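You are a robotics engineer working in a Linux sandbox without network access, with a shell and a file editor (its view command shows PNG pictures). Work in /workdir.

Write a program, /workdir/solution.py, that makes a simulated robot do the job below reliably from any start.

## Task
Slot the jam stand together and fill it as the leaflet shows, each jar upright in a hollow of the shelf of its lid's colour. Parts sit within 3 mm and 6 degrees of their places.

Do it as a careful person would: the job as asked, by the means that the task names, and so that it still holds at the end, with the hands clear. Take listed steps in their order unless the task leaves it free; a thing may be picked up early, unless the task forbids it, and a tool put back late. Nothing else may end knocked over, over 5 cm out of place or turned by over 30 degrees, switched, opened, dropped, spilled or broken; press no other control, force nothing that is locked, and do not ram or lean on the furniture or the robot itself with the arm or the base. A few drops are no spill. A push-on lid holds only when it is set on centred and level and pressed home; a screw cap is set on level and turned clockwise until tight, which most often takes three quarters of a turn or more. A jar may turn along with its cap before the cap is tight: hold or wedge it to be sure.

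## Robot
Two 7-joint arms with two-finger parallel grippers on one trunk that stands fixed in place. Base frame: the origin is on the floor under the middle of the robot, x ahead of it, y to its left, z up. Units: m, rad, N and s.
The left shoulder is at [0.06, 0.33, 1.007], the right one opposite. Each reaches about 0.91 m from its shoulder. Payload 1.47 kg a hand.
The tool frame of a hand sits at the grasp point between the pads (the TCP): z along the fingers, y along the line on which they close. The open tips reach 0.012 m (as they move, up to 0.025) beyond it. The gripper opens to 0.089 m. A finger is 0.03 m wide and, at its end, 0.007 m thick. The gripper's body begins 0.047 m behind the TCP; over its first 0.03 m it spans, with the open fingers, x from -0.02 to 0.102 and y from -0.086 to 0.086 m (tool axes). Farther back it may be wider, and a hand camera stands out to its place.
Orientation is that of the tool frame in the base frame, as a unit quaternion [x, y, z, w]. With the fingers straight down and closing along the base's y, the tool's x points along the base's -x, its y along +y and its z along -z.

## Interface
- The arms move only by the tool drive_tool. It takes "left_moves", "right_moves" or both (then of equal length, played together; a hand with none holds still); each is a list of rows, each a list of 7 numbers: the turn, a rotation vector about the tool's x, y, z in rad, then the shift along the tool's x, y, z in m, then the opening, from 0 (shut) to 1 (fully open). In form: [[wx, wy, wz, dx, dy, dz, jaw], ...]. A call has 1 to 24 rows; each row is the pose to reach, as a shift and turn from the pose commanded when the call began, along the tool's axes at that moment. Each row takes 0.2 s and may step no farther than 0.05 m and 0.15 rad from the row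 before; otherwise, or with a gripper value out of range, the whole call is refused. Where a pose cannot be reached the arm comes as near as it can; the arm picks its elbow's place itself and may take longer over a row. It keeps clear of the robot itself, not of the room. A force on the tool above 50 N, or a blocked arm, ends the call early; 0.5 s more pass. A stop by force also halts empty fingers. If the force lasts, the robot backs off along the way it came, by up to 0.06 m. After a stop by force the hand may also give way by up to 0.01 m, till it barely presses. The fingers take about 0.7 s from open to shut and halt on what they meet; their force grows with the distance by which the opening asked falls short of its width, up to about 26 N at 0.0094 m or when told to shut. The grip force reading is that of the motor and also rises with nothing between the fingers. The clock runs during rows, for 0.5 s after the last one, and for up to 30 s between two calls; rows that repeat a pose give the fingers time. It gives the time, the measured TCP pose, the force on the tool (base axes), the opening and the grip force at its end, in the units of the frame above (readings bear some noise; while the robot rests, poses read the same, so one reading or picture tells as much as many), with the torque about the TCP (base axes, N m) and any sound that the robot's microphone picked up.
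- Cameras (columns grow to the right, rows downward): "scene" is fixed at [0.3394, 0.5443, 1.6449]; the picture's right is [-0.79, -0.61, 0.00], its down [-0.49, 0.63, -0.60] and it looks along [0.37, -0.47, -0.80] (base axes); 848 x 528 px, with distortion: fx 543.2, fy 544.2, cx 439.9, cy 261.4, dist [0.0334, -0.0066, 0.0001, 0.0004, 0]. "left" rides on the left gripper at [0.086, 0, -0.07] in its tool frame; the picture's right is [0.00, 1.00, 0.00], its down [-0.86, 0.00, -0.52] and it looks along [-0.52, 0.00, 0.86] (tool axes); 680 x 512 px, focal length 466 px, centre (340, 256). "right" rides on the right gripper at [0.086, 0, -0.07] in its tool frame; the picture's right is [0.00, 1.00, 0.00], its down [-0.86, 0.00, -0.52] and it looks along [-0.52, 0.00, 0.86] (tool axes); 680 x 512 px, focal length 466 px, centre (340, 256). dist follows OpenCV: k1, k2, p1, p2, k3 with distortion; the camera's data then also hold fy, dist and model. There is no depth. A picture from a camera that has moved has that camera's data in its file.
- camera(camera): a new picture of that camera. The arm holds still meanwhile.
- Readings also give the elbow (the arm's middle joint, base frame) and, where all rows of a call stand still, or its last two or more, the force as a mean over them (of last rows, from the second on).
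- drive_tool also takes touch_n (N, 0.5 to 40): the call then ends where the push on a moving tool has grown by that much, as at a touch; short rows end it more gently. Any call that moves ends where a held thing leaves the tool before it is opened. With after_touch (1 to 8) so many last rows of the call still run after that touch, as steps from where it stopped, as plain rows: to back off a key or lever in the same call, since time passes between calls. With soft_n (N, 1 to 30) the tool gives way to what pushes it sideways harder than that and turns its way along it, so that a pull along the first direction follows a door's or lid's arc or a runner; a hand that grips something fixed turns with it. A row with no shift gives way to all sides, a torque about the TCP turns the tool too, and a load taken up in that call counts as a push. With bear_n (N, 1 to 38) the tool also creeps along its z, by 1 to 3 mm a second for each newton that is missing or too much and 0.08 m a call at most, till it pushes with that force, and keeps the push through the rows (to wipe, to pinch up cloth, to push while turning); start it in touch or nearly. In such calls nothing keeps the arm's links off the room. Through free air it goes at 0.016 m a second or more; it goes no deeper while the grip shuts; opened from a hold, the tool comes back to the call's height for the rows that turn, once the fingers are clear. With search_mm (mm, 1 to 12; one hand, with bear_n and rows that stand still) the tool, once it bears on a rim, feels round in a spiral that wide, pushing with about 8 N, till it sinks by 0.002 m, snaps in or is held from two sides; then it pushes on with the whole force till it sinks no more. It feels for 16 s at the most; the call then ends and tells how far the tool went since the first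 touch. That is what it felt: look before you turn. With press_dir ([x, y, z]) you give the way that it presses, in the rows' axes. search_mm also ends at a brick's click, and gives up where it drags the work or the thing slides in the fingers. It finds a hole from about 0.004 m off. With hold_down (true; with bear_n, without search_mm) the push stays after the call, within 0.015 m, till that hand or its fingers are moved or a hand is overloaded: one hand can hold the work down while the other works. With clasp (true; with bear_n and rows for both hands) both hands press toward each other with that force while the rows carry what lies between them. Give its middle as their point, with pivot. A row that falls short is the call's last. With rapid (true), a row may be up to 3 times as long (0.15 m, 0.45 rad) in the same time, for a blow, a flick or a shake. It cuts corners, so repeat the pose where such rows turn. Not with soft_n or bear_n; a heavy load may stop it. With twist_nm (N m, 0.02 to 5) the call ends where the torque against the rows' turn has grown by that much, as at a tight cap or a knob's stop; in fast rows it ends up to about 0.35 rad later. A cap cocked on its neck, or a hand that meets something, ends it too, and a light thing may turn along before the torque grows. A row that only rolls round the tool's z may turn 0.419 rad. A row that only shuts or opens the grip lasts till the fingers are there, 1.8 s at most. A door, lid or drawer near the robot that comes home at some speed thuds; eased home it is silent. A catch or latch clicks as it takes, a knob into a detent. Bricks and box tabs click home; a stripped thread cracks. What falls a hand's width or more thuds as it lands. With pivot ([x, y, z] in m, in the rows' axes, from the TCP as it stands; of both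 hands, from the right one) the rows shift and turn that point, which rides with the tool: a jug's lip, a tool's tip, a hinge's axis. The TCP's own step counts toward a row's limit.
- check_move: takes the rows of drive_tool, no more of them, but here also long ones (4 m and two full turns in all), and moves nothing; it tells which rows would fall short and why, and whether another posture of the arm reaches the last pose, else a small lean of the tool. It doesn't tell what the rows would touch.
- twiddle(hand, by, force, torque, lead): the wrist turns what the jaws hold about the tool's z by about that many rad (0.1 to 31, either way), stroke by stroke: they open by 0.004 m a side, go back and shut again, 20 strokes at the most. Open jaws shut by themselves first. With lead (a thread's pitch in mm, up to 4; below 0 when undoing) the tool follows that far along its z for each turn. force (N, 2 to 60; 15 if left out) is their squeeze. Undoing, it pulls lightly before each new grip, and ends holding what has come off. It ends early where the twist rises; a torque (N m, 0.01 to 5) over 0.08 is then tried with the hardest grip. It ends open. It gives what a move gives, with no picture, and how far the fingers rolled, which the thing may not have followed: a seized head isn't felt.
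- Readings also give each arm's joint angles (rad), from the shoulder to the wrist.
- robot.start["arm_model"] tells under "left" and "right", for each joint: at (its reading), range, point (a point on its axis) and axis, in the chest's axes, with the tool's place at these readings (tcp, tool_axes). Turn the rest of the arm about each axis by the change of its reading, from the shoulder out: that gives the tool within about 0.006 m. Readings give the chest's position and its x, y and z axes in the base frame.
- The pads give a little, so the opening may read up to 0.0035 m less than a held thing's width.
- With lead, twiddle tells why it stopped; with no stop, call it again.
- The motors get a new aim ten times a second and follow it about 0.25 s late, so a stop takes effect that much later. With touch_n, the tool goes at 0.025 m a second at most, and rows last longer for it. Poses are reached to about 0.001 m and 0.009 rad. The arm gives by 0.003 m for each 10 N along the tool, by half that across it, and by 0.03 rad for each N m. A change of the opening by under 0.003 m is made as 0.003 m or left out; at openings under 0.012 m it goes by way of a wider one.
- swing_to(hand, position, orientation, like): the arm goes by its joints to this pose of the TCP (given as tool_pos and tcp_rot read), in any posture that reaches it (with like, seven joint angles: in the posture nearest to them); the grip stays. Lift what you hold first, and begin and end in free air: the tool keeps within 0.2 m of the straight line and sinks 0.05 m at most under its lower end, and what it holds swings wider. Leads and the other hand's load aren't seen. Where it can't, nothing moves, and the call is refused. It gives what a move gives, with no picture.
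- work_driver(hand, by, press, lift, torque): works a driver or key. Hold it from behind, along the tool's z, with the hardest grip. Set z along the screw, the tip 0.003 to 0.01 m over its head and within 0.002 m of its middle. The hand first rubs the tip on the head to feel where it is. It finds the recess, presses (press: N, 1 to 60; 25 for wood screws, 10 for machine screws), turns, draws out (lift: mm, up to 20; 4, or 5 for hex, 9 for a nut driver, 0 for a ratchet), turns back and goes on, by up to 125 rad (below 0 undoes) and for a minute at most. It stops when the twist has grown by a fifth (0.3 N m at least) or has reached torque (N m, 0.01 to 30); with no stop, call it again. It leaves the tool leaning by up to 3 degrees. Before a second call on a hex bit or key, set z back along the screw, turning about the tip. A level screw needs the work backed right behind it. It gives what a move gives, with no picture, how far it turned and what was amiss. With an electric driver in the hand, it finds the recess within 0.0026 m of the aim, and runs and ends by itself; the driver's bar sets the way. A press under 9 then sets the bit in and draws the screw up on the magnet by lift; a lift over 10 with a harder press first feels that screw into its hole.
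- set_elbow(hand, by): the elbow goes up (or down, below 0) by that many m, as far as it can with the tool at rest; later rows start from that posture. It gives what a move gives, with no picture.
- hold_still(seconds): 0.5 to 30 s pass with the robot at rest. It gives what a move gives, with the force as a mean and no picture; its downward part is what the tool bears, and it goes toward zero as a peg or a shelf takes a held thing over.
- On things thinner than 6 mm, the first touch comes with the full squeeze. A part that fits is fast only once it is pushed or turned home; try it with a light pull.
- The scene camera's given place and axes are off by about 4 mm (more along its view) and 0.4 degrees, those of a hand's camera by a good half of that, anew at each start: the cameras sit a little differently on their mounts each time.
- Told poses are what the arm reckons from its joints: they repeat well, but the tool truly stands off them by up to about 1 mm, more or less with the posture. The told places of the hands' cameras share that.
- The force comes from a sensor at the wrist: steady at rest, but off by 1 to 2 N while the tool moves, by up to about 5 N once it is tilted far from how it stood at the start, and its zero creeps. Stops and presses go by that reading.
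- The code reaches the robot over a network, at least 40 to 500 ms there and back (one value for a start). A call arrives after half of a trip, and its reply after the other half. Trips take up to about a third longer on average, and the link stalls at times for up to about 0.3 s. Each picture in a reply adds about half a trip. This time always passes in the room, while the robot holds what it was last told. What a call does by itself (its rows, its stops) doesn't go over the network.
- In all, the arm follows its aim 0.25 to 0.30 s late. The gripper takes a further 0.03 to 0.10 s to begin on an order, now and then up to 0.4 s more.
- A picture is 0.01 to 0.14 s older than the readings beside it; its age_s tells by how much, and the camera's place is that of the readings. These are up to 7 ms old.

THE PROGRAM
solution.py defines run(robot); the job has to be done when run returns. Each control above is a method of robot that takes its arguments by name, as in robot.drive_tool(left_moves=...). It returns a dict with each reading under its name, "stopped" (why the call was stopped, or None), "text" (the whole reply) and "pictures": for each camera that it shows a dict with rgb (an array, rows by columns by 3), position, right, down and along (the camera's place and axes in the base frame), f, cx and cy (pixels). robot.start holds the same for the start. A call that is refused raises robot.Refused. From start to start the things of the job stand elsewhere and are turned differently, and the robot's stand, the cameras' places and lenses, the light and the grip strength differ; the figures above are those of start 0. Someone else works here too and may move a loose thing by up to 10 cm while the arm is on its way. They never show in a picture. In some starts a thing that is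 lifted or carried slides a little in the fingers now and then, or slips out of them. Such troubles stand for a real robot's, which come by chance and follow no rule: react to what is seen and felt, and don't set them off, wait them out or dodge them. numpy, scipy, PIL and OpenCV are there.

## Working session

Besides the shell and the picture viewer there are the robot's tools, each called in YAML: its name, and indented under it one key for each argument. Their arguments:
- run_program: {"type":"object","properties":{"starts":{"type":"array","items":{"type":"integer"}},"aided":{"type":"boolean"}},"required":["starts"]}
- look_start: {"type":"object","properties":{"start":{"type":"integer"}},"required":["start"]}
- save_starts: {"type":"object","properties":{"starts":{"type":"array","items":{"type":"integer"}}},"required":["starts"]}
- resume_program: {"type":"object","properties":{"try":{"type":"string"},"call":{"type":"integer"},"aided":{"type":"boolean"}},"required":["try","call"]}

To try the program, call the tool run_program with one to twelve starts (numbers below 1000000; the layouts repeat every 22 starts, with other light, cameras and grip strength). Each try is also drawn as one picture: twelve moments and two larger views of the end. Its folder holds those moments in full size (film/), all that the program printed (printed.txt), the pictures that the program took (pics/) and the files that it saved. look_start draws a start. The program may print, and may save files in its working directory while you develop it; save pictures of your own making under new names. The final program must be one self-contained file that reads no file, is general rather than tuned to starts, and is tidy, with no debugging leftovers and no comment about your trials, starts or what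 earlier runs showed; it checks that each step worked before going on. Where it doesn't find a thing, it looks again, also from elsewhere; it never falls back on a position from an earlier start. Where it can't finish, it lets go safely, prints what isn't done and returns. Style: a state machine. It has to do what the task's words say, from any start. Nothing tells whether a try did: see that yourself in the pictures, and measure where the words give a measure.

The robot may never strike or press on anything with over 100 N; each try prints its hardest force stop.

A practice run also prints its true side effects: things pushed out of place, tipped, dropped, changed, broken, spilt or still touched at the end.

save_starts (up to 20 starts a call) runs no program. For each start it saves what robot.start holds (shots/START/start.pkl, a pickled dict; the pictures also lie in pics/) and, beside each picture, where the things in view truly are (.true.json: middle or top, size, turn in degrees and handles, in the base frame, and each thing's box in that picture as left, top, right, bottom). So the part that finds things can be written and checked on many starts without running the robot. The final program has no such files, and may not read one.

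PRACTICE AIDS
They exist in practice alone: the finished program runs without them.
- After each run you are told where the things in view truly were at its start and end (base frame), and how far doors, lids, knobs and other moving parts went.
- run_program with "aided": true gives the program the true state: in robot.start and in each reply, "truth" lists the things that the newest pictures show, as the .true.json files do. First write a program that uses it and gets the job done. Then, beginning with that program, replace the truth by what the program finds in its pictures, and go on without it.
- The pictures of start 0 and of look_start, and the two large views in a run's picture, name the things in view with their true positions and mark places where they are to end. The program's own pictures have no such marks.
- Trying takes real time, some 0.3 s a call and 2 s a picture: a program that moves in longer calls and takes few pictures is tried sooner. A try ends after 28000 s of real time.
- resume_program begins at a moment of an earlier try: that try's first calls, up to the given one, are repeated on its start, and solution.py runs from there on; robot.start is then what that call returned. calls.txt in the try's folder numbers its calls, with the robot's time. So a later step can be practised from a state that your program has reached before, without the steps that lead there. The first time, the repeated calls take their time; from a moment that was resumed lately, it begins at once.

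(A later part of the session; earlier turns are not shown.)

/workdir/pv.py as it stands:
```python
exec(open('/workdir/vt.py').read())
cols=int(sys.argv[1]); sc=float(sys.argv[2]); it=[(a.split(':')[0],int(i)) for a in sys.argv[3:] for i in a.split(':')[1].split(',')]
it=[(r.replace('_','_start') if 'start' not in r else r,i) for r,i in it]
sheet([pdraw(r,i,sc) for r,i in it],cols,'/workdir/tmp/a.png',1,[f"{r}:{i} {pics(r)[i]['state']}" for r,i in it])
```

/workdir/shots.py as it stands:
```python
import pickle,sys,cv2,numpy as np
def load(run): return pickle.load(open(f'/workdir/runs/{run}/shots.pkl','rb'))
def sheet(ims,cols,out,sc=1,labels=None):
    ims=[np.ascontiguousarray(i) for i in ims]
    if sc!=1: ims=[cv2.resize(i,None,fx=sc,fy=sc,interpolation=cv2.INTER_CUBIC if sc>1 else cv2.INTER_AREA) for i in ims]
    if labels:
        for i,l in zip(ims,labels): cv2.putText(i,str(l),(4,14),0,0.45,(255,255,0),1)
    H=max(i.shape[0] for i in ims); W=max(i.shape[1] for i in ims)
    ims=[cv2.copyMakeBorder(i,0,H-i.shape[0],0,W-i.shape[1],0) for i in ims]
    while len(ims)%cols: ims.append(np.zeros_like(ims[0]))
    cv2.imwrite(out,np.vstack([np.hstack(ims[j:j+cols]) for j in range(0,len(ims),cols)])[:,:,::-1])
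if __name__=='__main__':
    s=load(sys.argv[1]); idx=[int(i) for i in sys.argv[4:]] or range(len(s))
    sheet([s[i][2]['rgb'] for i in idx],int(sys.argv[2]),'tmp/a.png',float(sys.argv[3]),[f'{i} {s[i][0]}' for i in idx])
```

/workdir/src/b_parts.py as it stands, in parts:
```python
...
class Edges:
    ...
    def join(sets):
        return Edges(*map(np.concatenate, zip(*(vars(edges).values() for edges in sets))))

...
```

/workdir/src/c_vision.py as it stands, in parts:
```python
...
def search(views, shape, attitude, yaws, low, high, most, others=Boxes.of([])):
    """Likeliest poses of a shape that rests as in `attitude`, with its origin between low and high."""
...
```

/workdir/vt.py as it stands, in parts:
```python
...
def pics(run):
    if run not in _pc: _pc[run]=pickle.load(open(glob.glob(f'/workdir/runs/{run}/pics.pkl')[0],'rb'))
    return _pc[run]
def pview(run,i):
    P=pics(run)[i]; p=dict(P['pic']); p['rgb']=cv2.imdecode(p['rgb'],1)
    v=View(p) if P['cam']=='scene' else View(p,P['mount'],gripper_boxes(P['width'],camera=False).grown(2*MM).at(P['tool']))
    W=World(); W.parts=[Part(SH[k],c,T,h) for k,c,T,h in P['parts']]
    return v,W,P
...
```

View /workdir/runs/012_start7/film.png

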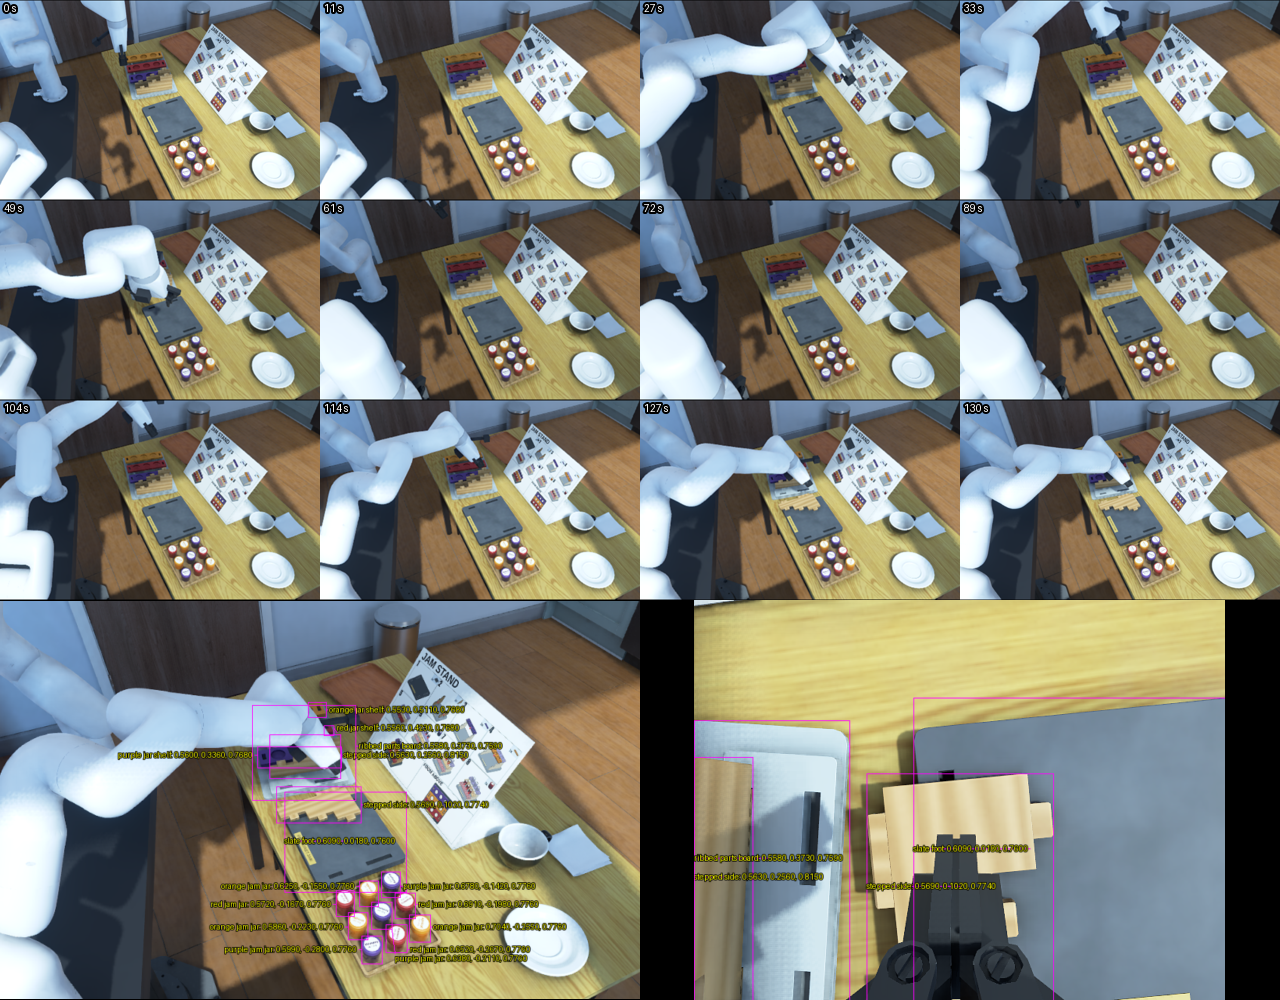

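```bash
cd /workdir && free -m; nproc; cat /sys/fs/cgroup/memory.max /sys/fs/cgroup/memory.events 2>/dev/null; echo == 11; sed -n '/^PLAN/,$p' runs/012_start11/log.txt | grep -v "n1  at" | cut -c1-170; grep -o "stopped in row 11.*" runs/012_start7/log.txt; echo == 12;  sed -n '/== red shelf/,$p' runs/012_start12/log.txt | cut -c1-190
```

```text
               total        used        free      shared  buff/cache   available
Mem:            3984         340        3576          13         287        3643
Swap:              0           0           0
2
== 11
PLAN #28 t84
  == side left cost 0.7 lean 30 at[-0.0 26.8 75.3] w9 from[655.3 -84.2 768.0] to[478.4 -217.6 770.0]
APPROACH #28 t84
  #30 t92 l n26  at[681.4 -85.8 953.2] err[-0.6 0.3 -0.1] F[-0.1 -0.1 1.0] M[2.0 5.0 -1.0] w20.1  [0.4 0.7 0.4 1.2 -0.7 0.9 1.0]
  #31 t94 settle moved[1.3 -0.3 0.4] dq[0.4 -0.0 -0.6 0.0 0.5 -0.1 -0.3]
  #32 pic 10 left
     fit side n139 s0.93 d[0.3 -0.1 -0.5 -0.2 -0.3 0.0]
  #33 t98 l n7  at[681.5 -86.1 902.8] err[-0.2 -0.2 -0.5] F[-0.2 -0.1 0.8] M[2.0 4.0 1.0] w20.1  
  #34 pic 11 left
     fit side n105 s0.92 d[0.2 -0.1 -0.3 0.1 -0.1 -0.1]
GRASP #34 t98
  #35 t102 l n2 {'touch_n': 3} at[681.3 -85.4 843.2] err[-0.3 0.5 -0.1] F[-0.5 0.1 0.2] M[-2.0 -6.0 -1.0] w20.1  
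  #36 t104 l n2  at[681.3 -85.6 843.5] err[-0.3 0.3 0.2] F[-0.4 0.1 0.5] M[-3.0 -9.0 -2.0] w8.8  
  #37 pic 12 left
     fit side n50 s0.89 d[0.2 -0.1 4.7 -0.4 0.1 0.2]
  #38 t106 l n1 {'pace': 0.005} at[681.6 -85.8 863.7] err[0.0 0.1 0.4] F[0.3 0.1 -0.5] M[0.0 5.0 -2.0] w8.8  
CARRY #38 t106
  #40 t114 l n30  at[467.3 -240.8 905.2] err[-0.0 0.7 -0.1] F[0.0 0.6 -0.9] M[-7.0 2.0 1.0] w9.2  [0.3 0.9 0.7 1.3 -0.1 0.9 -1.1]
  #41 t116 settle moved[-0.1 -0.3 0.5] dq[0.3 -0.1 -0.4 -0.0 0.4 0.0 -0.2]
  #42 pic 13 left
     fit side n50 s0.96 d[-1.1 -0.2 0.8 -0.1 0.2 -0.1]
     fit stand n36 s0.93 d[-0.0 0.0 -0.6 -4.2 -0.1 -0.0]
  #43 t119 l n6  at[471.3 -242.8 869.6] err[0.0 -0.1 0.1] F[0.1 0.2 -0.7] M[-3.0 0.0 0.0] w9.2  
SEAT #43 t119
  #44 t120 l n1 {'touch_n': 4} at[471.2 -242.9 860.3] err[-0.1 -0.2 -0.2] home[-0.1 -0.2 14.8] F[-0.1 0.4 -1.2] M[-8.0 0.0 2.0] w9.2  
  #45 pic 14 left
     fit side n50 s0.97 d[0.8 0.1 0.8 -0.0 -0.2 0.0]
  #47 t124 l n1 {'pace': 0.003, 'touch_n': 3} at[471.5 -243.0 856.5] err[0.4 -0.0 14.1] home[0.4 -0.0 11.1] F[0.1 0.3 0.2] M[-6.0 -1.0 1.0] w9.2 stopped in row 4 (left ha
  #50 t129 l n1 {'pace': 0.003, 'touch_n': 3} at[471.4 -243.2 856.3] err[0.3 -0.2 13.9] home[0.3 -0.2 10.9] F[0.3 0.4 0.0] M[-9.0 2.0 0.0] w9.2 stopped in row 4 (left han
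  #53 t133 l n1 {'pace': 0.003, 'touch_n': 3} at[472.0 -243.3 856.5] err[-0.1 -0.3 14.1] home[0.9 -0.3 11.1] F[0.1 0.4 -0.6] M[-14.0 -2.0 1.0] w9.2 stopped in row 3 (left
  #56 t137 l n1 {'pace': 0.003, 'touch_n': 3} at[472.0 -242.3 856.3] err[0.4 -0.2 13.9] home[0.9 0.7 10.9] F[0.1 0.2 -0.4] M[-9.0 2.0 1.0] w9.2 stopped in row 4 (left han
  #59 t141 l n1 {'pace': 0.003, 'touch_n': 3} at[471.0 -242.5 856.2] err[0.4 -0.4 13.8] home[-0.1 0.5 10.8] F[-0.2 1.0 -0.3] M[-16.0 4.0 1.0] w9.2 stopped in row 3 (left 
  #62 t145 l n1 {'pace': 0.003, 'touch_n': 3} at[469.9 -243.3 856.2] err[-0.2 -0.3 13.8] home[-1.2 -0.3 10.8] F[0.2 0.1 0.3] M[-7.0 1.0 0.0] w9.2 stopped in row 3 (left h
  #65 t149 l n1 {'pace': 0.003, 'touch_n': 3} at[470.5 -244.6 856.2] err[-0.1 -0.8 13.8] home[-0.6 -1.6 10.8] F[0.3 -0.2 -0.3] M[-1.0 1.0 -3.0] w9.2 stopped in row 4 (lef
  #68 t154 l n1 {'pace': 0.003, 'touch_n': 3} at[471.6 -244.1 855.9] err[-0.0 -0.3 13.5] home[0.5 -1.1 10.5] F[0.0 0.4 -0.4] M[-15.0 0.0 2.0] w9.2 stopped in row 4 (left 
  #71 t158 l n1 {'pace': 0.003, 'touch_n': 3} at[473.1 -243.6 856.1] err[-0.0 -0.6 13.7] home[2.0 -0.6 10.7] F[0.1 -0.3 -0.4] M[-3.0 -3.0 -1.0] w9.2 stopped in row 4 (lef
  #74 t162 l n1 {'pace': 0.003, 'touch_n': 3} at[472.7 -242.3 855.8] err[-0.1 -0.5 13.4] home[1.6 0.7 10.4] F[0.1 -0.2 0.0] M[-5.0 -1.0 0.0] w9.2 stopped in row 4 (left h
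  #77 t166 l n1 {'pace': 0.003, 'touch_n': 3} at[471.7 -241.9 855.9] err[-0.1 -0.8 13.5] home[0.6 1.1 10.5] F[0.2 -0.1 -0.1] M[-10.0 2.0 1.0] w9.2 stopped in row 3 (left 
  #80 t171 l n1 {'pace': 0.003, 'touch_n': 3} at[470.6 -242.1 855.8] err[0.1 -1.0 13.4] home[-0.5 0.9 10.4] F[-0.3 0.2 -0.3] M[-7.0 -2.0 2.0] w9.2 stopped in row 4 (left 
  #83 t175 l n1 {'pace': 0.003, 'touch_n': 3} at[469.4 -242.3 855.7] err[-0.1 -0.5 13.3] home[-1.7 0.7 10.3] F[0.4 0.0 0.2] M[5.0 -2.0 -4.0] w9.2 stopped in row 4 (left h
  #86 t179 l n1 {'pace': 0.003, 'touch_n': 3} at[469.5 -244.0 855.6] err[0.4 -1.0 13.2] home[-1.6 -1.0 10.2] F[-0.2 0.2 0.0] M[-7.0 -4.0 3.0] w9.2 stopped in row 4 (left 
  #89 t184 l n1 {'pace': 0.003, 'touch_n': 3} at[469.5 -245.4 855.6] err[-0.0 -1.2 13.2] home[-1.6 -2.4 10.2] F[-0.2 0.1 0.3] M[-1.0 -4.0 3.0] w9.2 stopped in row 4 (left
  #92 t188 l n1 {'pace': 0.003, 'touch_n': 3} at[470.1 -246.2 855.8] err[-0.4 -1.3 13.4] home[-1.0 -3.2 10.4] F[0.3 0.0 -0.2] M[-7.0 4.0 1.0] w9.2 stopped in row 4 (left 
  #95 t192 l n1 {'pace': 0.003, 'touch_n': 3} at[471.4 -245.9 855.6] err[-0.4 -1.0 13.2] home[0.3 -2.9 10.2] F[-0.5 0.1 0.0] M[-1.0 -4.0 2.0] w9.2 stopped in row 4 (left 
  #98 t196 l n1 {'pace': 0.003, 'touch_n': 3} at[472.6 -245.9 855.4] err[-0.2 -1.7 13.0] home[1.5 -2.9 10.0] F[0.1 -0.6 0.0] M[2.0 2.0 -1.0] w9.2 stopped in row 4 (left h
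-> SEEK
SEEK #99 t198
  #100 pic 15 scene
  #101 pic 16 left
  #102 pic 17 right
stopped in row 11 (right hand): the held thing left the tool; the comm [1.0 0.6 -0.4 1.6 -0.2 0.6 0.8]
== 12
  == red shelf left cost 0.8 lean 20 at[-0.5 -24.0 23.0] w10 from[568.3 340.0 773.0] to[619.3 -91.0 816.9]
APPROACH #132 t279
  #134 t287 l n30  at[569.3 316.6 906.3] err[0.1 0.6 0.3] F[0.0 0.1 1.3] M[-2.0 6.0 0.0] w22.0  [0.2 0.0 -0.2 2.3 -0.1 0.4 0.1]
  #135 t288 settle moved[-0.2 -0.2 -0.5] dq[0.0 0.0 0.0 0.0 0.0 -0.0 0.0]
  #136 pic 34 left
     fit shelf n201 s0.97 d[-0.2 0.2 0.3 0.1 0.4 0.0]
  #137 t291 l n9  at[569.4 316.3 817.7] err[0.1 -0.1 -0.3] F[-0.1 0.1 1.2] M[-3.0 5.0 0.0] w22.0  [0.2 0.2 -0.2 2.4 0.0 0.2 0.1]
  #138 pic 35 left
     fit shelf n143 s0.97 d[-0.1 -0.0 0.3 0.2 0.2 -0.0]
GRASP #138 t291
  #139 t293 l n2 {'touch_n': 3} at[569.4 316.3 795.8] err[-0.1 -0.3 2.7] F[-0.1 0.3 1.4] M[-5.0 6.0 -1.0] w22.0 stopped in row 2 (left hand): the force on the tool changed by as much 
  #140 t294 l n1  at[569.4 316.2 795.9] err[-0.1 -0.4 -0.6] F[-0.1 0.1 1.4] M[-3.0 5.0 0.0] w22.0  
  #141 t296 l n2  at[569.5 316.5 796.9] err[-0.0 -0.1 0.4] F[0.0 -0.1 1.2] M[-1.0 3.0 -1.0] w10.4  
  #142 pic 36 left
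     fit shelf n105 s0.94 d[-0.1 -0.4 18.3 -0.6 0.7 -0.0]
  #143 t297 l n1 {'pace': 0.005} at[569.5 316.9 816.5] err[-0.0 0.3 0.0] F[0.0 0.1 0.5] M[-4.0 6.0 0.0] w10.4  
CARRY #143 t297
  #145 t307 l n37  at[622.0 -115.0 900.6] err[-0.3 0.7 -0.2] F[0.1 0.0 0.6] M[-2.0 6.0 1.0] w9.7  [0.7 0.8 0.0 1.2 -0.3 1.0 1.0]
  #146 t308 settle moved[0.0 -1.0 0.6] dq[0.1 0.0 -0.2 0.0 0.1 -0.0 -0.1]
  #147 pic 37 left
     fit shelf n105 s0.40 d[-6.7 -6.5 18.4 -0.4 -2.3 -0.9]
-> SEEK
SEEK #147 t308
  #148 pic 38 scene
  #149 pic 39 left
  #150 pic 40 right
```

```bash
cd /workdir && echo == 10;  sed -n '/== red shelf/,/^PLAN/p' runs/012_start10/log.txt | cut -c1-170; echo == 15; sed -n '/^PLAN/,$p' runs/012_start15/log.txt | grep -E "==|fit|home|^[CS]|pic" | cut -c1-160 | sed -e 's/at\[.*home/home/' | tr '\n' '|' | sed -e 's/  */ /g' -e 's/|\([A-Z]\| ==\)/\n\1/g'
```

```text
== 10
  == red shelf left cost 0.9 lean 30 at[-2.3 -24.0 23.5] w10 from[752.4 145.5 773.0] to[599.9 -230.7 817.2]
APPROACH #128 t280
  #130 t288 l n28  at[745.1 122.7 906.4] err[0.4 0.0 -0.1] F[0.2 0.2 -0.3] M[-3.0 0.0 -2.0] w21.6  [0.4 0.6 -0.1 1.6 0.1 0.4 0.0]
  #131 t289 settle moved[-0.3 -0.4 0.2] dq[-0.1 -0.0 0.1 0.0 -0.1 -0.0 0.1]
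  #132 pic 34 left
     fit shelf n182 s0.98 d[-0.2 0.4 -0.4 0.0 0.1 -0.1]
  #133 t292 l n9  at[744.4 123.2 818.1] err[-0.3 0.5 -0.3] F[0.1 0.4 -0.6] M[-5.0 -2.0 -3.0] w21.6  [0.3 0.7 -0.0 1.7 -0.1 0.2 0.1]
  #134 pic 35 left
     fit shelf n157 s0.95 d[-0.0 -0.4 0.4 0.2 0.1 0.2]
GRASP #134 t292
  #135 t294 l n2 {'touch_n': 3} at[744.9 123.2 796.4] err[-0.0 0.4 2.6] F[0.2 0.3 -0.3] M[-5.0 0.0 -3.0] w21.6 stopped in row 2 (left hand): the force on the tool changed
  #136 t295 l n1  at[744.9 123.2 796.4] err[-0.0 0.4 -0.8] F[-0.5 0.6 0.7] M[-4.0 0.0 -2.0] w21.6  
  #137 t296 l n2  at[745.2 123.0 797.2] err[0.3 0.2 -0.0] F[0.1 0.5 -0.5] M[-7.0 0.0 -4.0] w10.1  
  #138 pic 36 left
     fit shelf n116 s0.95 d[-0.1 -0.4 18.7 -0.8 0.0 -0.0]
  #139 t298 l n1 {'pace': 0.005} at[744.8 123.1 817.1] err[-0.1 0.3 -0.1] F[0.3 0.5 -1.0] M[-7.0 0.0 -4.0] w10.1  
CARRY #139 t298
  #141 t307 l n36  at[576.4 -227.2 900.1] err[0.0 -0.0 -1.2] F[0.1 0.4 -0.5] M[-4.0 2.0 -1.0] w10.1  [0.4 1.0 0.6 1.0 -0.0 0.9 -1.0]
  #142 t308 settle moved[-0.7 -0.9 1.4] dq[0.1 -0.0 -0.2 -0.0 0.2 0.0 -0.1]
  #143 pic 37 left
     fit shelf n116 s0.94 d[-4.2 -1.0 5.6 -0.9 1.2 0.3]
     fit stand n175 s0.80 d[-0.0 -0.0 -0.3 -1.9 0.8 0.1]
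     fit side n0 s0.00 d[0.0 0.0 0.0 0.0 0.0 0.0]
     fit side n21 s0.87 d[-0.0 -0.2 0.0 -0.7 -0.2 -0.0]
  #144 t310 l n6  at[576.0 -225.8 867.7] err[0.1 -0.2 -0.2] F[0.4 0.5 -0.2] M[-4.0 6.0 -3.0] w10.1  
SEAT #144 t310
  #145 t311 l n1 {'touch_n': 4} at[575.8 -225.6 858.8] err[-0.1 -0.0 -0.1] home[-0.1 -0.0 17.9] F[0.3 0.4 -0.4] M[-4.0 6.0 -3.0] w10.1  
  #146 pic 38 left
     fit shelf n116 s0.97 d[-4.3 -2.0 -2.4 1.2 -1.1 -0.3]
  #147 t312 l n1  at[576.8 -225.2 857.8] err[-0.2 -0.6 -0.2] home[-0.2 -0.6 16.8] F[0.1 0.7 -0.6] M[-8.0 4.0 0.0] w10.1  
  #148 t314 l n1 {'pace': 0.003, 'touch_n': 3} at[576.5 -224.9 852.0] err[-0.5 -0.3 14.0] home[-0.5 -0.3 11.0] F[0.2 -1.0 -0.8] M[-9.0 5.0 -4.0] w10.1 stopped in row 4 (l
  #149 t316 l n1 {'pace': 0.003, 'touch_n': 8} at[576.4 -225.5 848.0] err[-0.6 -0.9 27.0] home[-0.6 -0.9 7.0] F[0.0 -0.8 -0.3] M[-17.0 4.0 -6.0] w10.1 stopped in row 6 (l
  #150 t317 l n1 {'pace': 0.003, 'touch_n': 14} at[576.5 -226.2 846.4] err[-0.5 -1.6 25.4] home[-0.5 -1.6 5.4] F[0.3 -2.6 0.2] M[-14.0 5.0 -5.0] w10.1 stopped in row 6 (l
  #151 t320 l n1 {'pace': 0.003, 'touch_n': 20} at[576.8 -226.9 845.7] err[-0.2 -2.3 24.7] home[-0.2 -2.3 4.7] F[-0.5 -1.9 0.9] M[-16.0 7.0 -2.0] w10.1 stopped in row 7 (
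RELEASE #151 t320
  #152 t321 l n2  at[577.7 -224.2 846.0] err[0.7 0.4 0.3] F[-0.1 0.5 2.6] M[-3.0 3.0 -3.0] w21.6  
  #153 t322 l n1 {'pace': 0.007} at[577.1 -224.6 865.3] err[0.1 -0.0 -0.4] F[0.2 0.6 0.1] M[-7.0 4.0 -2.0] w22.1  
  #154 t323 l n3  at[576.7 -224.1 954.6] err[-0.3 0.5 -1.1] F[0.4 0.6 0.2] M[-5.0 5.0 -3.0] w22.1  
CHECK #154 t323
  #155 pic 39 left
     fit stand n489 s0.82 d[0.1 0.4 1.2 2.8 -0.3 0.6]
     fit shelf n193 s0.81 d[2.2 10.9 1.9 2.8 0.4 3.6]
PLAN #155 t323
== 15
 == side right cost 0.7 lean 15 at[-0.0 30.7 76.9] w9 from[699.2 -242.0 768.0] to[557.6 -528.6 770.0]| #44 pic 14 right| fit side n170 s0.89 d[0.5 -0.3 0.5 -1.2 0.1 -0.0]| #46 pic 15 right| fit side n149 s0.90 d[0.0 0.0 -0.4 0.1 -0.2 0.1]| #49 pic 16 right| fit side n57 s0.93 d[0.2 0.1 0.1 0.3 0.3 0.0]
CARRY #50 t153| #54 pic 17 right| fit side n57 s0.93 d[-0.0 0.4 -0.5 0.2 0.4 0.0]| fit stand n98 s0.92 d[-0.1 -0.2 -1.2 -0.5 -0.3 0.2]
SEAT #55 t164| #56 t165 r n1 {'touch_n': 4} home[-0.0 -0.3 15.2] F[-0.9 1.6 -2.1] M[-26.0 -18.0 -5.0] w8.8 | #57 pic 18 right| fit side n57 s0.96 d[0.4 -0.5 0.3 -0.1 -0.2 0.1]| #58 t166 r n1 home[-0.3 0.0 14.0] F[-0.8 1.5 -2.1] M[-25.0 -18.0 -5.0] w8.8 | #59 t168 r n1 {'pace': 0.003, 'touch_n': 3} home[0.0 -0.3 6.0] F[-0.2 1.4 -3.2] M[-27.0 -19.0 -7.0] w8.8 stopped in r| #60 t169 r n1 {'pace': 0.003, 'touch_n': 8} home[0.5 -0.2 -0.8] F[-2.4 2.4 -0.5] M[-26.0 -11.0 -4.0] w8.8 stopped in
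CHECK #63 t173| #64 pic 19 right| fit stand n182 s0.96 d[0.0 -0.1 -0.4 -0.3 -0.3 0.1]| fit side n158 s0.91 d[-0.1 -0.2 -1.9 -0.1 0.4 -0.1]
 == side right cost 0.5 lean 15 at[-0.0 3.7 48.9] w9 from[670.0 -276.3 768.0] to[652.1 -360.6 770.1]| #67 pic 20 right| fit side n153 s0.86 d[0.4 -0.2 0.3 -0.9 -0.0 0.2]| #69 pic 21 right| fit side n151 s0.88 d[0.1 -0.1 0.6 -0.3 -0.1 -0.0]| #72 pic 22 right| fit side n37 s0.89 d[-0.1 -0.1 1.0 0.0 -0.1 -0.1]
CARRY #73 t188| #76 pic 23 right| fit side n37 s0.81 d[0.1 -0.1 -0.1 -0.1 -0.0 -0.0]| fit stand n77 s0.91 d[-0.1 -0.1 3.3 -0.1 0.3 0.4]
SEAT #77 t194| #78 t195 r n1 {'touch_n': 4} home[0.1 -0.0 15.2] F[-0.5 1.4 -1.7] M[-21.0 -10.0 -5.0] w8.8 | #79 pic 24 right| fit side n37 s0.91 d[0.6 1.0 -0.1 0.4 -0.4 -0.2]| #80 t196 r n1 home[0.1 -0.5 14.1] F[-0.9 1.7 -1.6] M[-25.0 -14.0 -6.0] w8.8 | #81 t199 r n1 {'pace': 0.003, 'touch_n': 3} home[-0.1 -0.5 -1.2] F[-1.7 1.5 0.3] M[-22.0 -16.0 0.0] w8.8 stopped in 
CHECK #84 t202| #85 pic 25 right| fit stand n168 s0.90 d[-0.0 -0.1 -2.8 0.2 -0.2 0.8]| fit side n149 s0.95 d[-0.9 0.0 -2.7 0.1 0.2 -0.5]
 == purple shelf right cost 0.4 lean 20 at[-3.3 0.0 16.5] w58 from[751.5 -181.1 773.0] to[658.3 -474.6 873.3]| #88 pic 26 right| fit shelf n266 s0.97 d[-0.1 0.2 0.9 -0.0 1.0 0.2]| #90 pic 27 right| fit shelf n165 s0.94 d[0.0 -0.1 0.2 -0.4 -0.1 0.1]| #93 pic 28 right| fit shelf n112 s0.85 d[-0.0 0.0 0.0 -0.0 -0.3 -0.0]
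CARRY #94 t216| #98 pic 29 right| fit shelf n112 s0.96 d[-1.0 -0.9 -0.5 0.3 -0.0 -0.4]| fit stand n268 s0.86 d[0.0 -0.2 -0.3 -0.1 -0.3 -0.3]| fit side n30 s0.76 d[0.1 0.1 -0.1 0.1 0.1 -0.0]| fit side n124 s0.89 d[-0.0 -0.3 0.1 0.0 0.0 -0.0]
SEAT #99 t227| #100 t228 r n1 {'touch_n': 4} home[-0.8 -0.3 18.1] F[-1.1 1.3 0.5] M[-15.0 -19.0 7.0] w58.1 | #101 pic 30 right| fit shelf n112 s0.96 d[0.2 -0.2 0.5 -0.1 0.3 0.4]| #102 t229 r n1 home[-0.4 -0.4 17.1] F[-0.9 1.0 0.1] M[-14.0 -15.0 5.0] w58.1 | #103 t231 r n1 {'pace': 0.003, 'touch_n': 3} home[0.3 0.1 4.5] F[-1.5 1.8 -0.7] M[-7.0 -21.0 7.0] w58.1 stopped in row| #104 t233 r n1 {'pace': 0.003, 'touch_n': 8} home[0.6 0.2 0.1] F[-1.0 1.0 1.5] M[-15.0 -16.0 5.0] w58.1 stopped in ro
CHECK #107 t237| #108 pic 31 right| fit stand n354 s0.88 d[-0.8 -0.4 -1.5 0.2 -0.3 -0.5]| fit shelf n266 s0.95 d[0.0 0.8 -4.0 -0.1 0.0 0.1]
 == orange shelf right cost 1.8 lean 45 at[-29.0 -6.9 22.9] w20 from[866.2 -47.2 773.0] to[604.8 -444.3 844.0]| #112 pic 32 right| fit shelf n164 s0.99 d[0.0 -0.3 2.1 -0.3 0.4 0.0]| #114 pic 33 right| fit shelf n155 s0.98 d[-0.0 -0.2 0.1 0.1 -0.2 -0.0]| #118 pic 34 right| fit shelf n137 s0.97 d[-0.0 0.2 2.3 0.4 -0.1 0.3]
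CARRY #119 t259| #123 pic 35 right| fit shelf n144 s0.88 d[4.5 89.2 -9.9 -0.2 -0.6 -3.7]| fit stand n212 s0.92 d[-0.2 -0.2 0.6 0.2 -0.1 -0.5]| fit side n0 s0.00 d[0.0 0.0 0.0 0.0 0.0 0.0]| fit side n0 s0.00 d[0.0 0.0 0.0 0.0 0.0 0.0]
SEAT #124 t275| #125 t276 r n1 {'touch_n': 4} home[0.3 -0.0 18.5] F[-1.8 2.2 -2.5] M[-33.0 -37.0 -15.0] w19.0 | #126 pic 36 right| fit shelf n145 s0.96 d[5.0 9.6 -0.9 0.6 0.2 -0.8]| #127 t276 r n1 home[0.3 0.4 17.7] F[-2.3 2.1 -2.2] M[-31.0 -39.0 -11.0] w19.0 | #128 t278 r n1 {'pace': 0.003, 'touch_n': 3} home[-0.1 -0.1 6.5] F[-1.8 1.8 -3.7] M[-39.0 -31.0 -15.0] w18.7 stopped| #129 t280 r n1 {'pace': 0.003, 'touch_n': 8} home[1.3 1.4 3.4] F[-1.2 3.1 -0.3] M[-32.0 -38.0 -12.0] w0.0 stopped in | #130 t282 r n1 {'pace': 0.003, 'touch_n': 14} home[0.4 0.8 3.6] F[-0.8 2.8 -0.7] M[-33.0 -40.0 -14.0] w0.0 stopped in| #131 t284 r n1 {'pace': 0.003, 'touch_n': 20} home[1.6 1.1 3.2] F[-0.6 3.5 0.9] M[-29.0 -36.0 -14.0] w0.0 stopped in 
CHECK #134 t288| #135 pic 37 right| fit stand n331 s0.56 d[-0.1 0.1 1.4 6.6 0.1 0.1]| fit shelf n154 s0.47 d[0.0 4.9 -4.1 -1.9 0.4 0.3]
SEEK #135 t288| #136 pic 38 scene| #137 pic 39 left| #138 pic 40 right|
```

```bash
cd /workdir && python3 pv.py 3 0.95 012_11:13 012_12:36,37 012_10:37,39 012_15:37
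```

```text
(no output)
```

View /workdir/tmp/a.png

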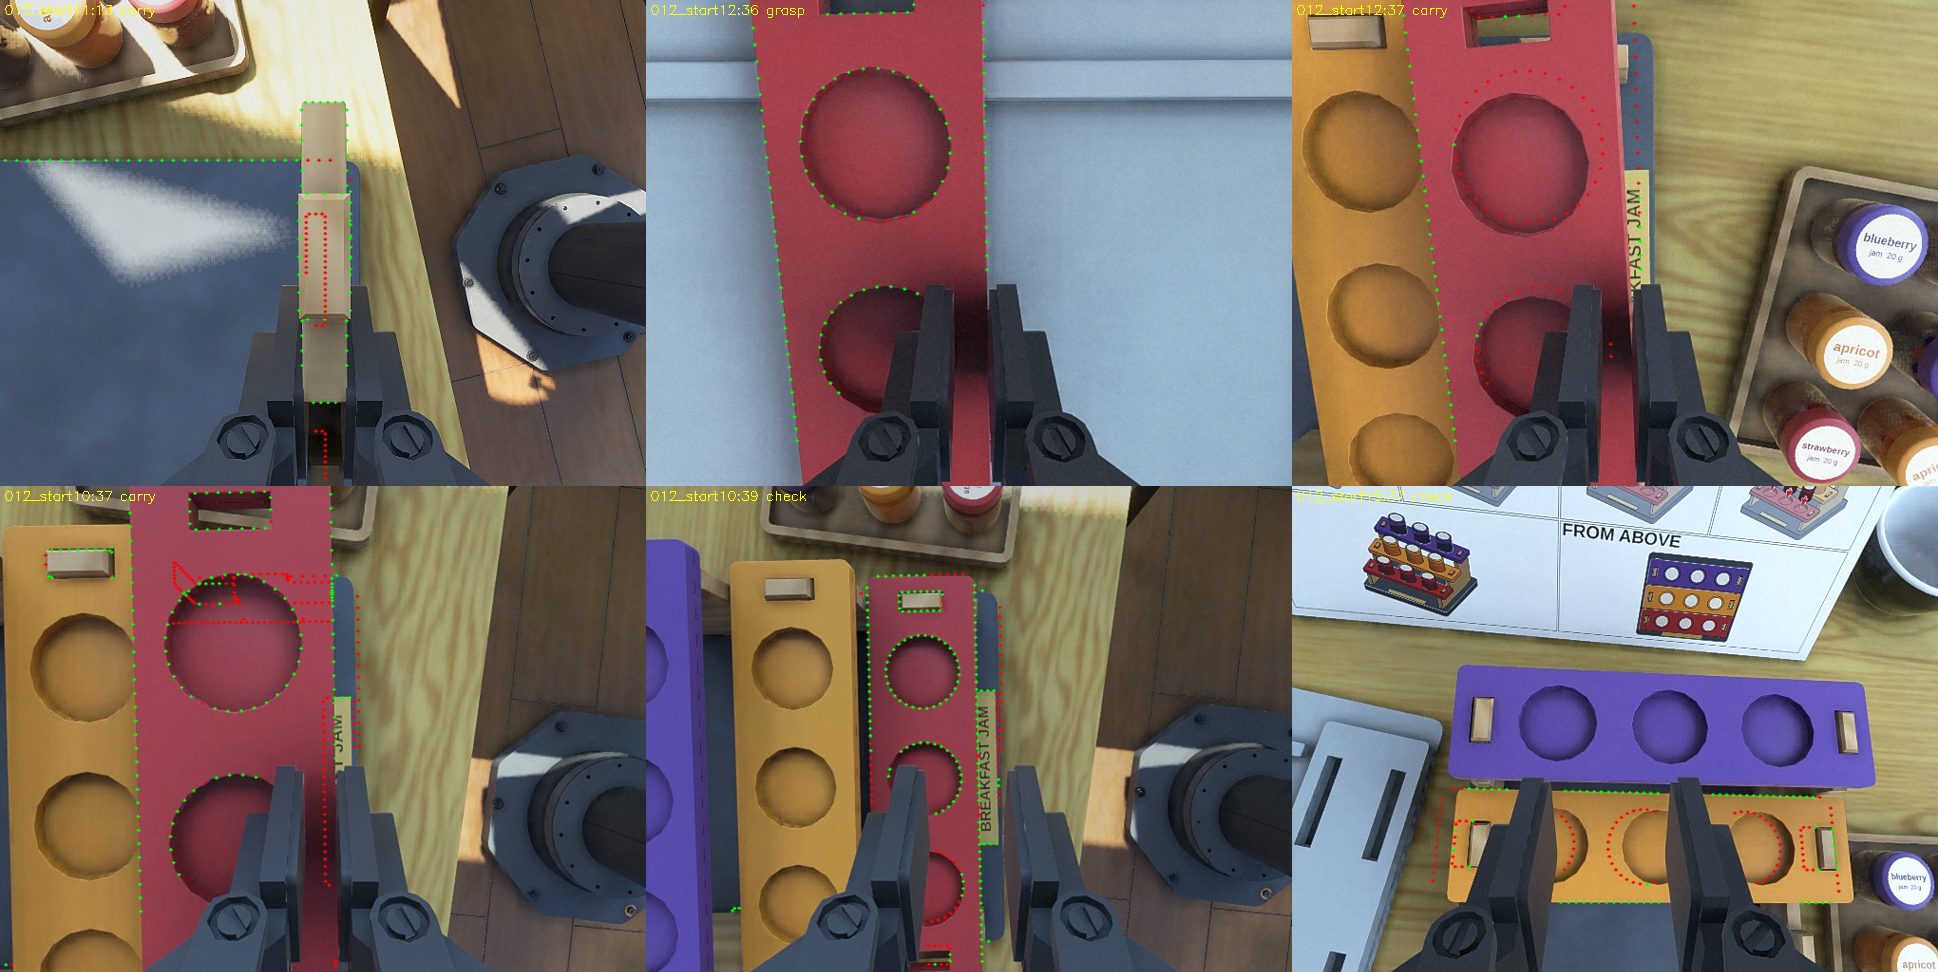

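```bash
cd /workdir
cat > held.py <<'E'
import sys,glob,re
for f in sorted(glob.glob(f'runs/{sys.argv[1]}_start*/log.txt')):
    out=[];st=''
    for l in open(f):
        if re.match('[A-Z]',l): st=l.split()[0]; first=True
        if '==' in l: out.append('\n   '*0+' |'+''.join(w[0] for w in l.split()[1:3])+l.split(' w')[1].split()[0])
        if ' fit ' in l and st in('CARRY','SEAT') and first:
            first=False; d=[float(x) for x in re.search(r'd\[(.*?)\]',l)[1].split()]; s=float(re.search(r' s([01]\.\d+)',l)[1])
            r=sum(x*x for x in d[:3])**.5; t=sum(x*x for x in d[3:])**.5
            out.append(f' {t:.1f}'+(f'/{r:.0f}' if r>4 else '')+(f'(s{s})' if s<.8 else ''))
    print(f.split('/')[1][9:],''.join(out))
E
python3 held.py 012; python3 held.py 011
```

```text
0 
10  |sr9 0.3 0.3 |sr9 0.3 0.4 |ps58 0.7 0.3 |os20 3.3/87 1.3/20 |rs10 1.5/7 1.7/5 |pj38 0.5 0.4/5 |pj38 0.2 0.2 |pj38 0.7 0.4 |oj38 0.1 0.4 |oj38
11  |sl9 0.2 0.2
12  |sr9 0.4 0.3 |sr9 0.4 0.4 |ps58 0.7 0.4 |os16 0.4/5 0.8/5 |rs10 2.5/21(s0.4)
13  |sl9 0.2 0.2 |sl9 0.2 0.3 |ps58 0.8 0.5 |os16 0.3/4 0.9 |rs16 0.3/8 0.8/5 |pj38 0.6 0.6 |pj38 0.8 0.3 |pj38 0.4 0.3 |oj38
15  |sr9 0.4 0.2 |sr9 0.1 0.6 |ps58 0.5 0.5 |os20 3.8/90 1.0/11
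18 
2  |sr9 0.2 0.2 |sr9 0.3 0.3 |ps58 0.2 0.2 |os32 0.5/5 0.5 |rs16 0.2 0.3 |pj38 0.2 0.5 |pj38 0.7 0.7 |pj38 0.8 0.5 |oj38 0.5 0.5 |oj38 0.8/4 0.9 |oj38 0.2/6 0.2 |rj38
3  |sr9 1.2/4(s0.49)
6  |sl9 0.4(s0.72) 0.4(s0.76) |sl9 0.6 0.3(s0.79) |ps58 0.3/4 0.3 |os16 0.2/4 0.4/4 |rs16 0.7/8 0.2/7(s0.77) |pj38 0.2/7 0.4 |pj38 0.3 0.8/4 |pj38 0.4/5 0.3 |oj38
7  |sr9 0.2(s0.1)
9 
1  |sr9 0.6(s0.56)
4  |sr9 0.2(s0.79) 0.4 |sr9 0.1(s0.73) 0.4(s0.73) |ps58 0.8 0.4 |os16 0.6 0.4 |rs16 0.3/5 0.2 |pj38 0.4(s0.49)
5  |sr22 0.7 0.2 |sl9 0.4(s0.57)
8  |sl22 0.4 0.2 |sr9 0.4(s0.65) 0.2(s0.65) |ps58 0.5 0.3 |os10 0.6/12 0.3/6 |rs20 1.1/6 1.0/7 |pj38 0.5(s0.76) 0.7(s0.71) |pj38 0.3(s0.64) 0.1(s0.6) |pj38 0.8(s0.62) 0.4(s0.65) |oj38 0.4 0.2 |oj38 0.6(s0.54)
```

```bash
cd /workdir && cat > moves.py <<'E'
import sys,glob,pickle,numpy as np
for f in sorted(glob.glob(f'runs/{sys.argv[1]}_start*/pics.pkl')):
    P=pickle.load(open(f,'rb')); seen=[]; last={}
    for i,p in enumerate(P):
        for t in p['truth'] or []:
            c=np.array(t['centre']); m=[s for s in seen if s[0]==t['name'] and np.linalg.norm(s[1]-c)<0.006]
            if m: m[0][3]=i
            else: seen.append([t['name'],c,i,i])
    for s in seen:
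        if s[2]>8 and s[1][2]<0.78 and ('jar' in s[0] or 'foot' in s[0] or 'side' in s[0]) and 'board' not in s[0]:
            o=[q for q in seen if q[0]==s[0] and q[3]<s[2] and q[1][2]<.82 and q[2]<=8]; o=min(o,key=lambda q:np.linalg.norm(q[1]-s[1])) if o else None
            print(f[5:-9],s[0],s[1],'first',s[2],P[s[2]]['state'],'from',o and (o[1],o[3],P[o[3]]['state']))
E
python3 moves.py 012; python3 - <<'E'
import pickle,numpy as np
np.set_printoptions(precision=2,suppress=True,linewidth=150)
for n in list(range(22))+[22,37,44,59]:
    s=pickle.load(open(f'/workdir/shots/{n}/start.pkl','rb'))
    print(n,np.array(s['left_tool_pos']),np.array(s['right_tool_pos']),np.array(s['chest position']),np.array(s['pictures']['scene']['position']))
print(np.array(s['arm_model']['right']['range']).T)
E
```

```text
012_start10 orange jam jar [ 0.595 -0.441  0.776] first 65 approach from (array([ 0.611, -0.415,  0.776]), 64, 'approach')
012_start13 orange jam jar [ 0.676 -0.219  0.776] first 59 approach from (array([ 0.632, -0.228,  0.776]), 58, 'approach')
012_start2 red jam jar [ 0.325 -0.315  0.776] first 77 approach from (array([ 0.287, -0.256,  0.776]), 76, 'approach')
012_start6 orange jam jar [ 0.62  -0.251  0.776] first 59 approach from (array([ 0.573, -0.248,  0.776]), 58, 'approach')
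012_start7 stepped side [0.569 0.102 0.774] first 13 carry from (array([0.565, 0.211, 0.815]), 12, 'grasp')
0 [0.38 0.11 1.08] [ 0.5  -0.34  1.03] [-0.    0.    1.01] [0.34 0.54 1.64]
1 [0.44 0.15 1.04] [ 0.44 -0.27  1.03] [-0.   -0.    1.01] [ 0.15 -1.02  2.17]
2 [0.46 0.   1.1 ] [ 0.44 -0.47  1.07] [-0.    0.    1.01] [ 0.05 -0.    1.83]
3 [0.44 0.14 1.01] [ 0.53 -0.38  1.03] [-0.    0.    1.01] [ 0.11 -0.51  1.53]
4 [0.45 0.09 1.  ] [ 0.39 -0.24  1.07] [-0.    0.    1.01] [0.01 0.66 1.37]
5 [0.5  0.1  1.04] [ 0.27 -0.67  1.01] [-0.   -0.    1.01] [ 0.25 -0.92  1.59]
6 [0.45 0.1  1.01] [ 0.46 -0.28  1.  ] [-0.    0.    1.01] [ 0.41 -0.52  1.6 ]
7 [0.43 0.17 1.04] [ 0.34 -0.62  1.02] [-0.   -0.    1.01] [ 0.42 -0.77  1.71]
8 [0.46 0.08 1.02] [ 0.31 -0.65  1.08] [-0.    0.    1.01] [ 0.02 -1.28  2.21]
9 [0.38 0.08 1.08] [ 0.47 -0.35  1.01] [-0.    0.    1.01] [0.28 0.95 1.75]
10 [ 0.46 -0.01  1.01] [ 0.39 -0.47  1.06] [ 0.   -0.    1.01] [0.13 1.2  1.77]
11 [ 0.46 -0.03  0.97] [ 0.46 -0.48  1.01] [0.   0.   1.01] [0.16 0.75 2.27]
12 [0.45 0.12 1.01] [ 0.43 -0.25  1.08] [0.   0.   1.01] [ 0.3 -0.7  1.4]
13 [0.42 0.2  1.04] [ 0.34 -0.62  1.02] [0.   0.   1.01] [ 0.36 -0.69  1.76]
14 [0.39 0.06 1.08] [ 0.43 -0.37  1.05] [-0.    0.    1.01] [0.24 0.78 1.25]
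15 [ 0.39 -0.05  1.1 ] [ 0.37 -0.49  1.1 ] [-0.    0.    1.01] [0.77 0.45 1.42]
16 [0.44 0.13 1.02] [ 0.38 -0.26  1.08] [ 0.   -0.    1.01] [ 0.37 -0.62  1.54]
17 [0.37 0.13 1.08] [ 0.43 -0.25  1.08] [-0.   -0.    1.01] [-0.17  1.3   1.85]
18 [ 0.46 -0.02  1.08] [ 0.42 -0.48  1.06] [0.   0.   1.01] [0.71 0.29 1.62]
19 [0.39 0.05 1.09] [ 0.42 -0.38  1.08] [-0.    0.    1.01] [0.36 0.65 1.51]
20 [0.46 0.02 1.06] [ 0.4  -0.34  1.09] [-0.    0.    1.01] [ 0.36 -0.85  1.41]
21 [0.39 0.06 1.07] [ 0.39 -0.36  1.06] [-0.    0.    1.01] [0.41 0.61 1.49]
22 [0.37 0.11 1.09] [ 0.51 -0.3   1.  ] [-0.    0.    1.01] [0.26 0.62 1.54]
37 [0.45 0.43 1.1 ] [ 0.44 -0.47  1.01] [-0.   -0.    1.01] [0.52 0.66 1.62]
44 [0.54 0.09 1.04] [ 0.44 -0.27  1.1 ] [0.   0.   1.01] [ 0.35 -0.57  1.56]
59 [ 0.39 -0.05  1.06] [ 0.38 -0.52  1.08] [0.   0.   1.01] [0.68 0.34 1.58]
[[-3.05 -2.02 -3.05 -0.05 -3.05 -1.66 -3.05]
 [ 3.05  2.06  3.05  3.16  3.05  3.11  3.05]]
```

```bash
cd /workdir && cat > tmp/w6.py <<'E'
exec(open('/workdir/vt.py').read())
it=[('012_start9',i) for i in (0,1,12,13)]+[('012_start18',i) for i in (0,1,12,13)]
sheet([pview(r,i)[0].rgb.astype(np.uint8) for r,i in it],4,'tmp/a.png',0.65,it)
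E
python3 tmp/w6.py
```

```text
(no output)
```

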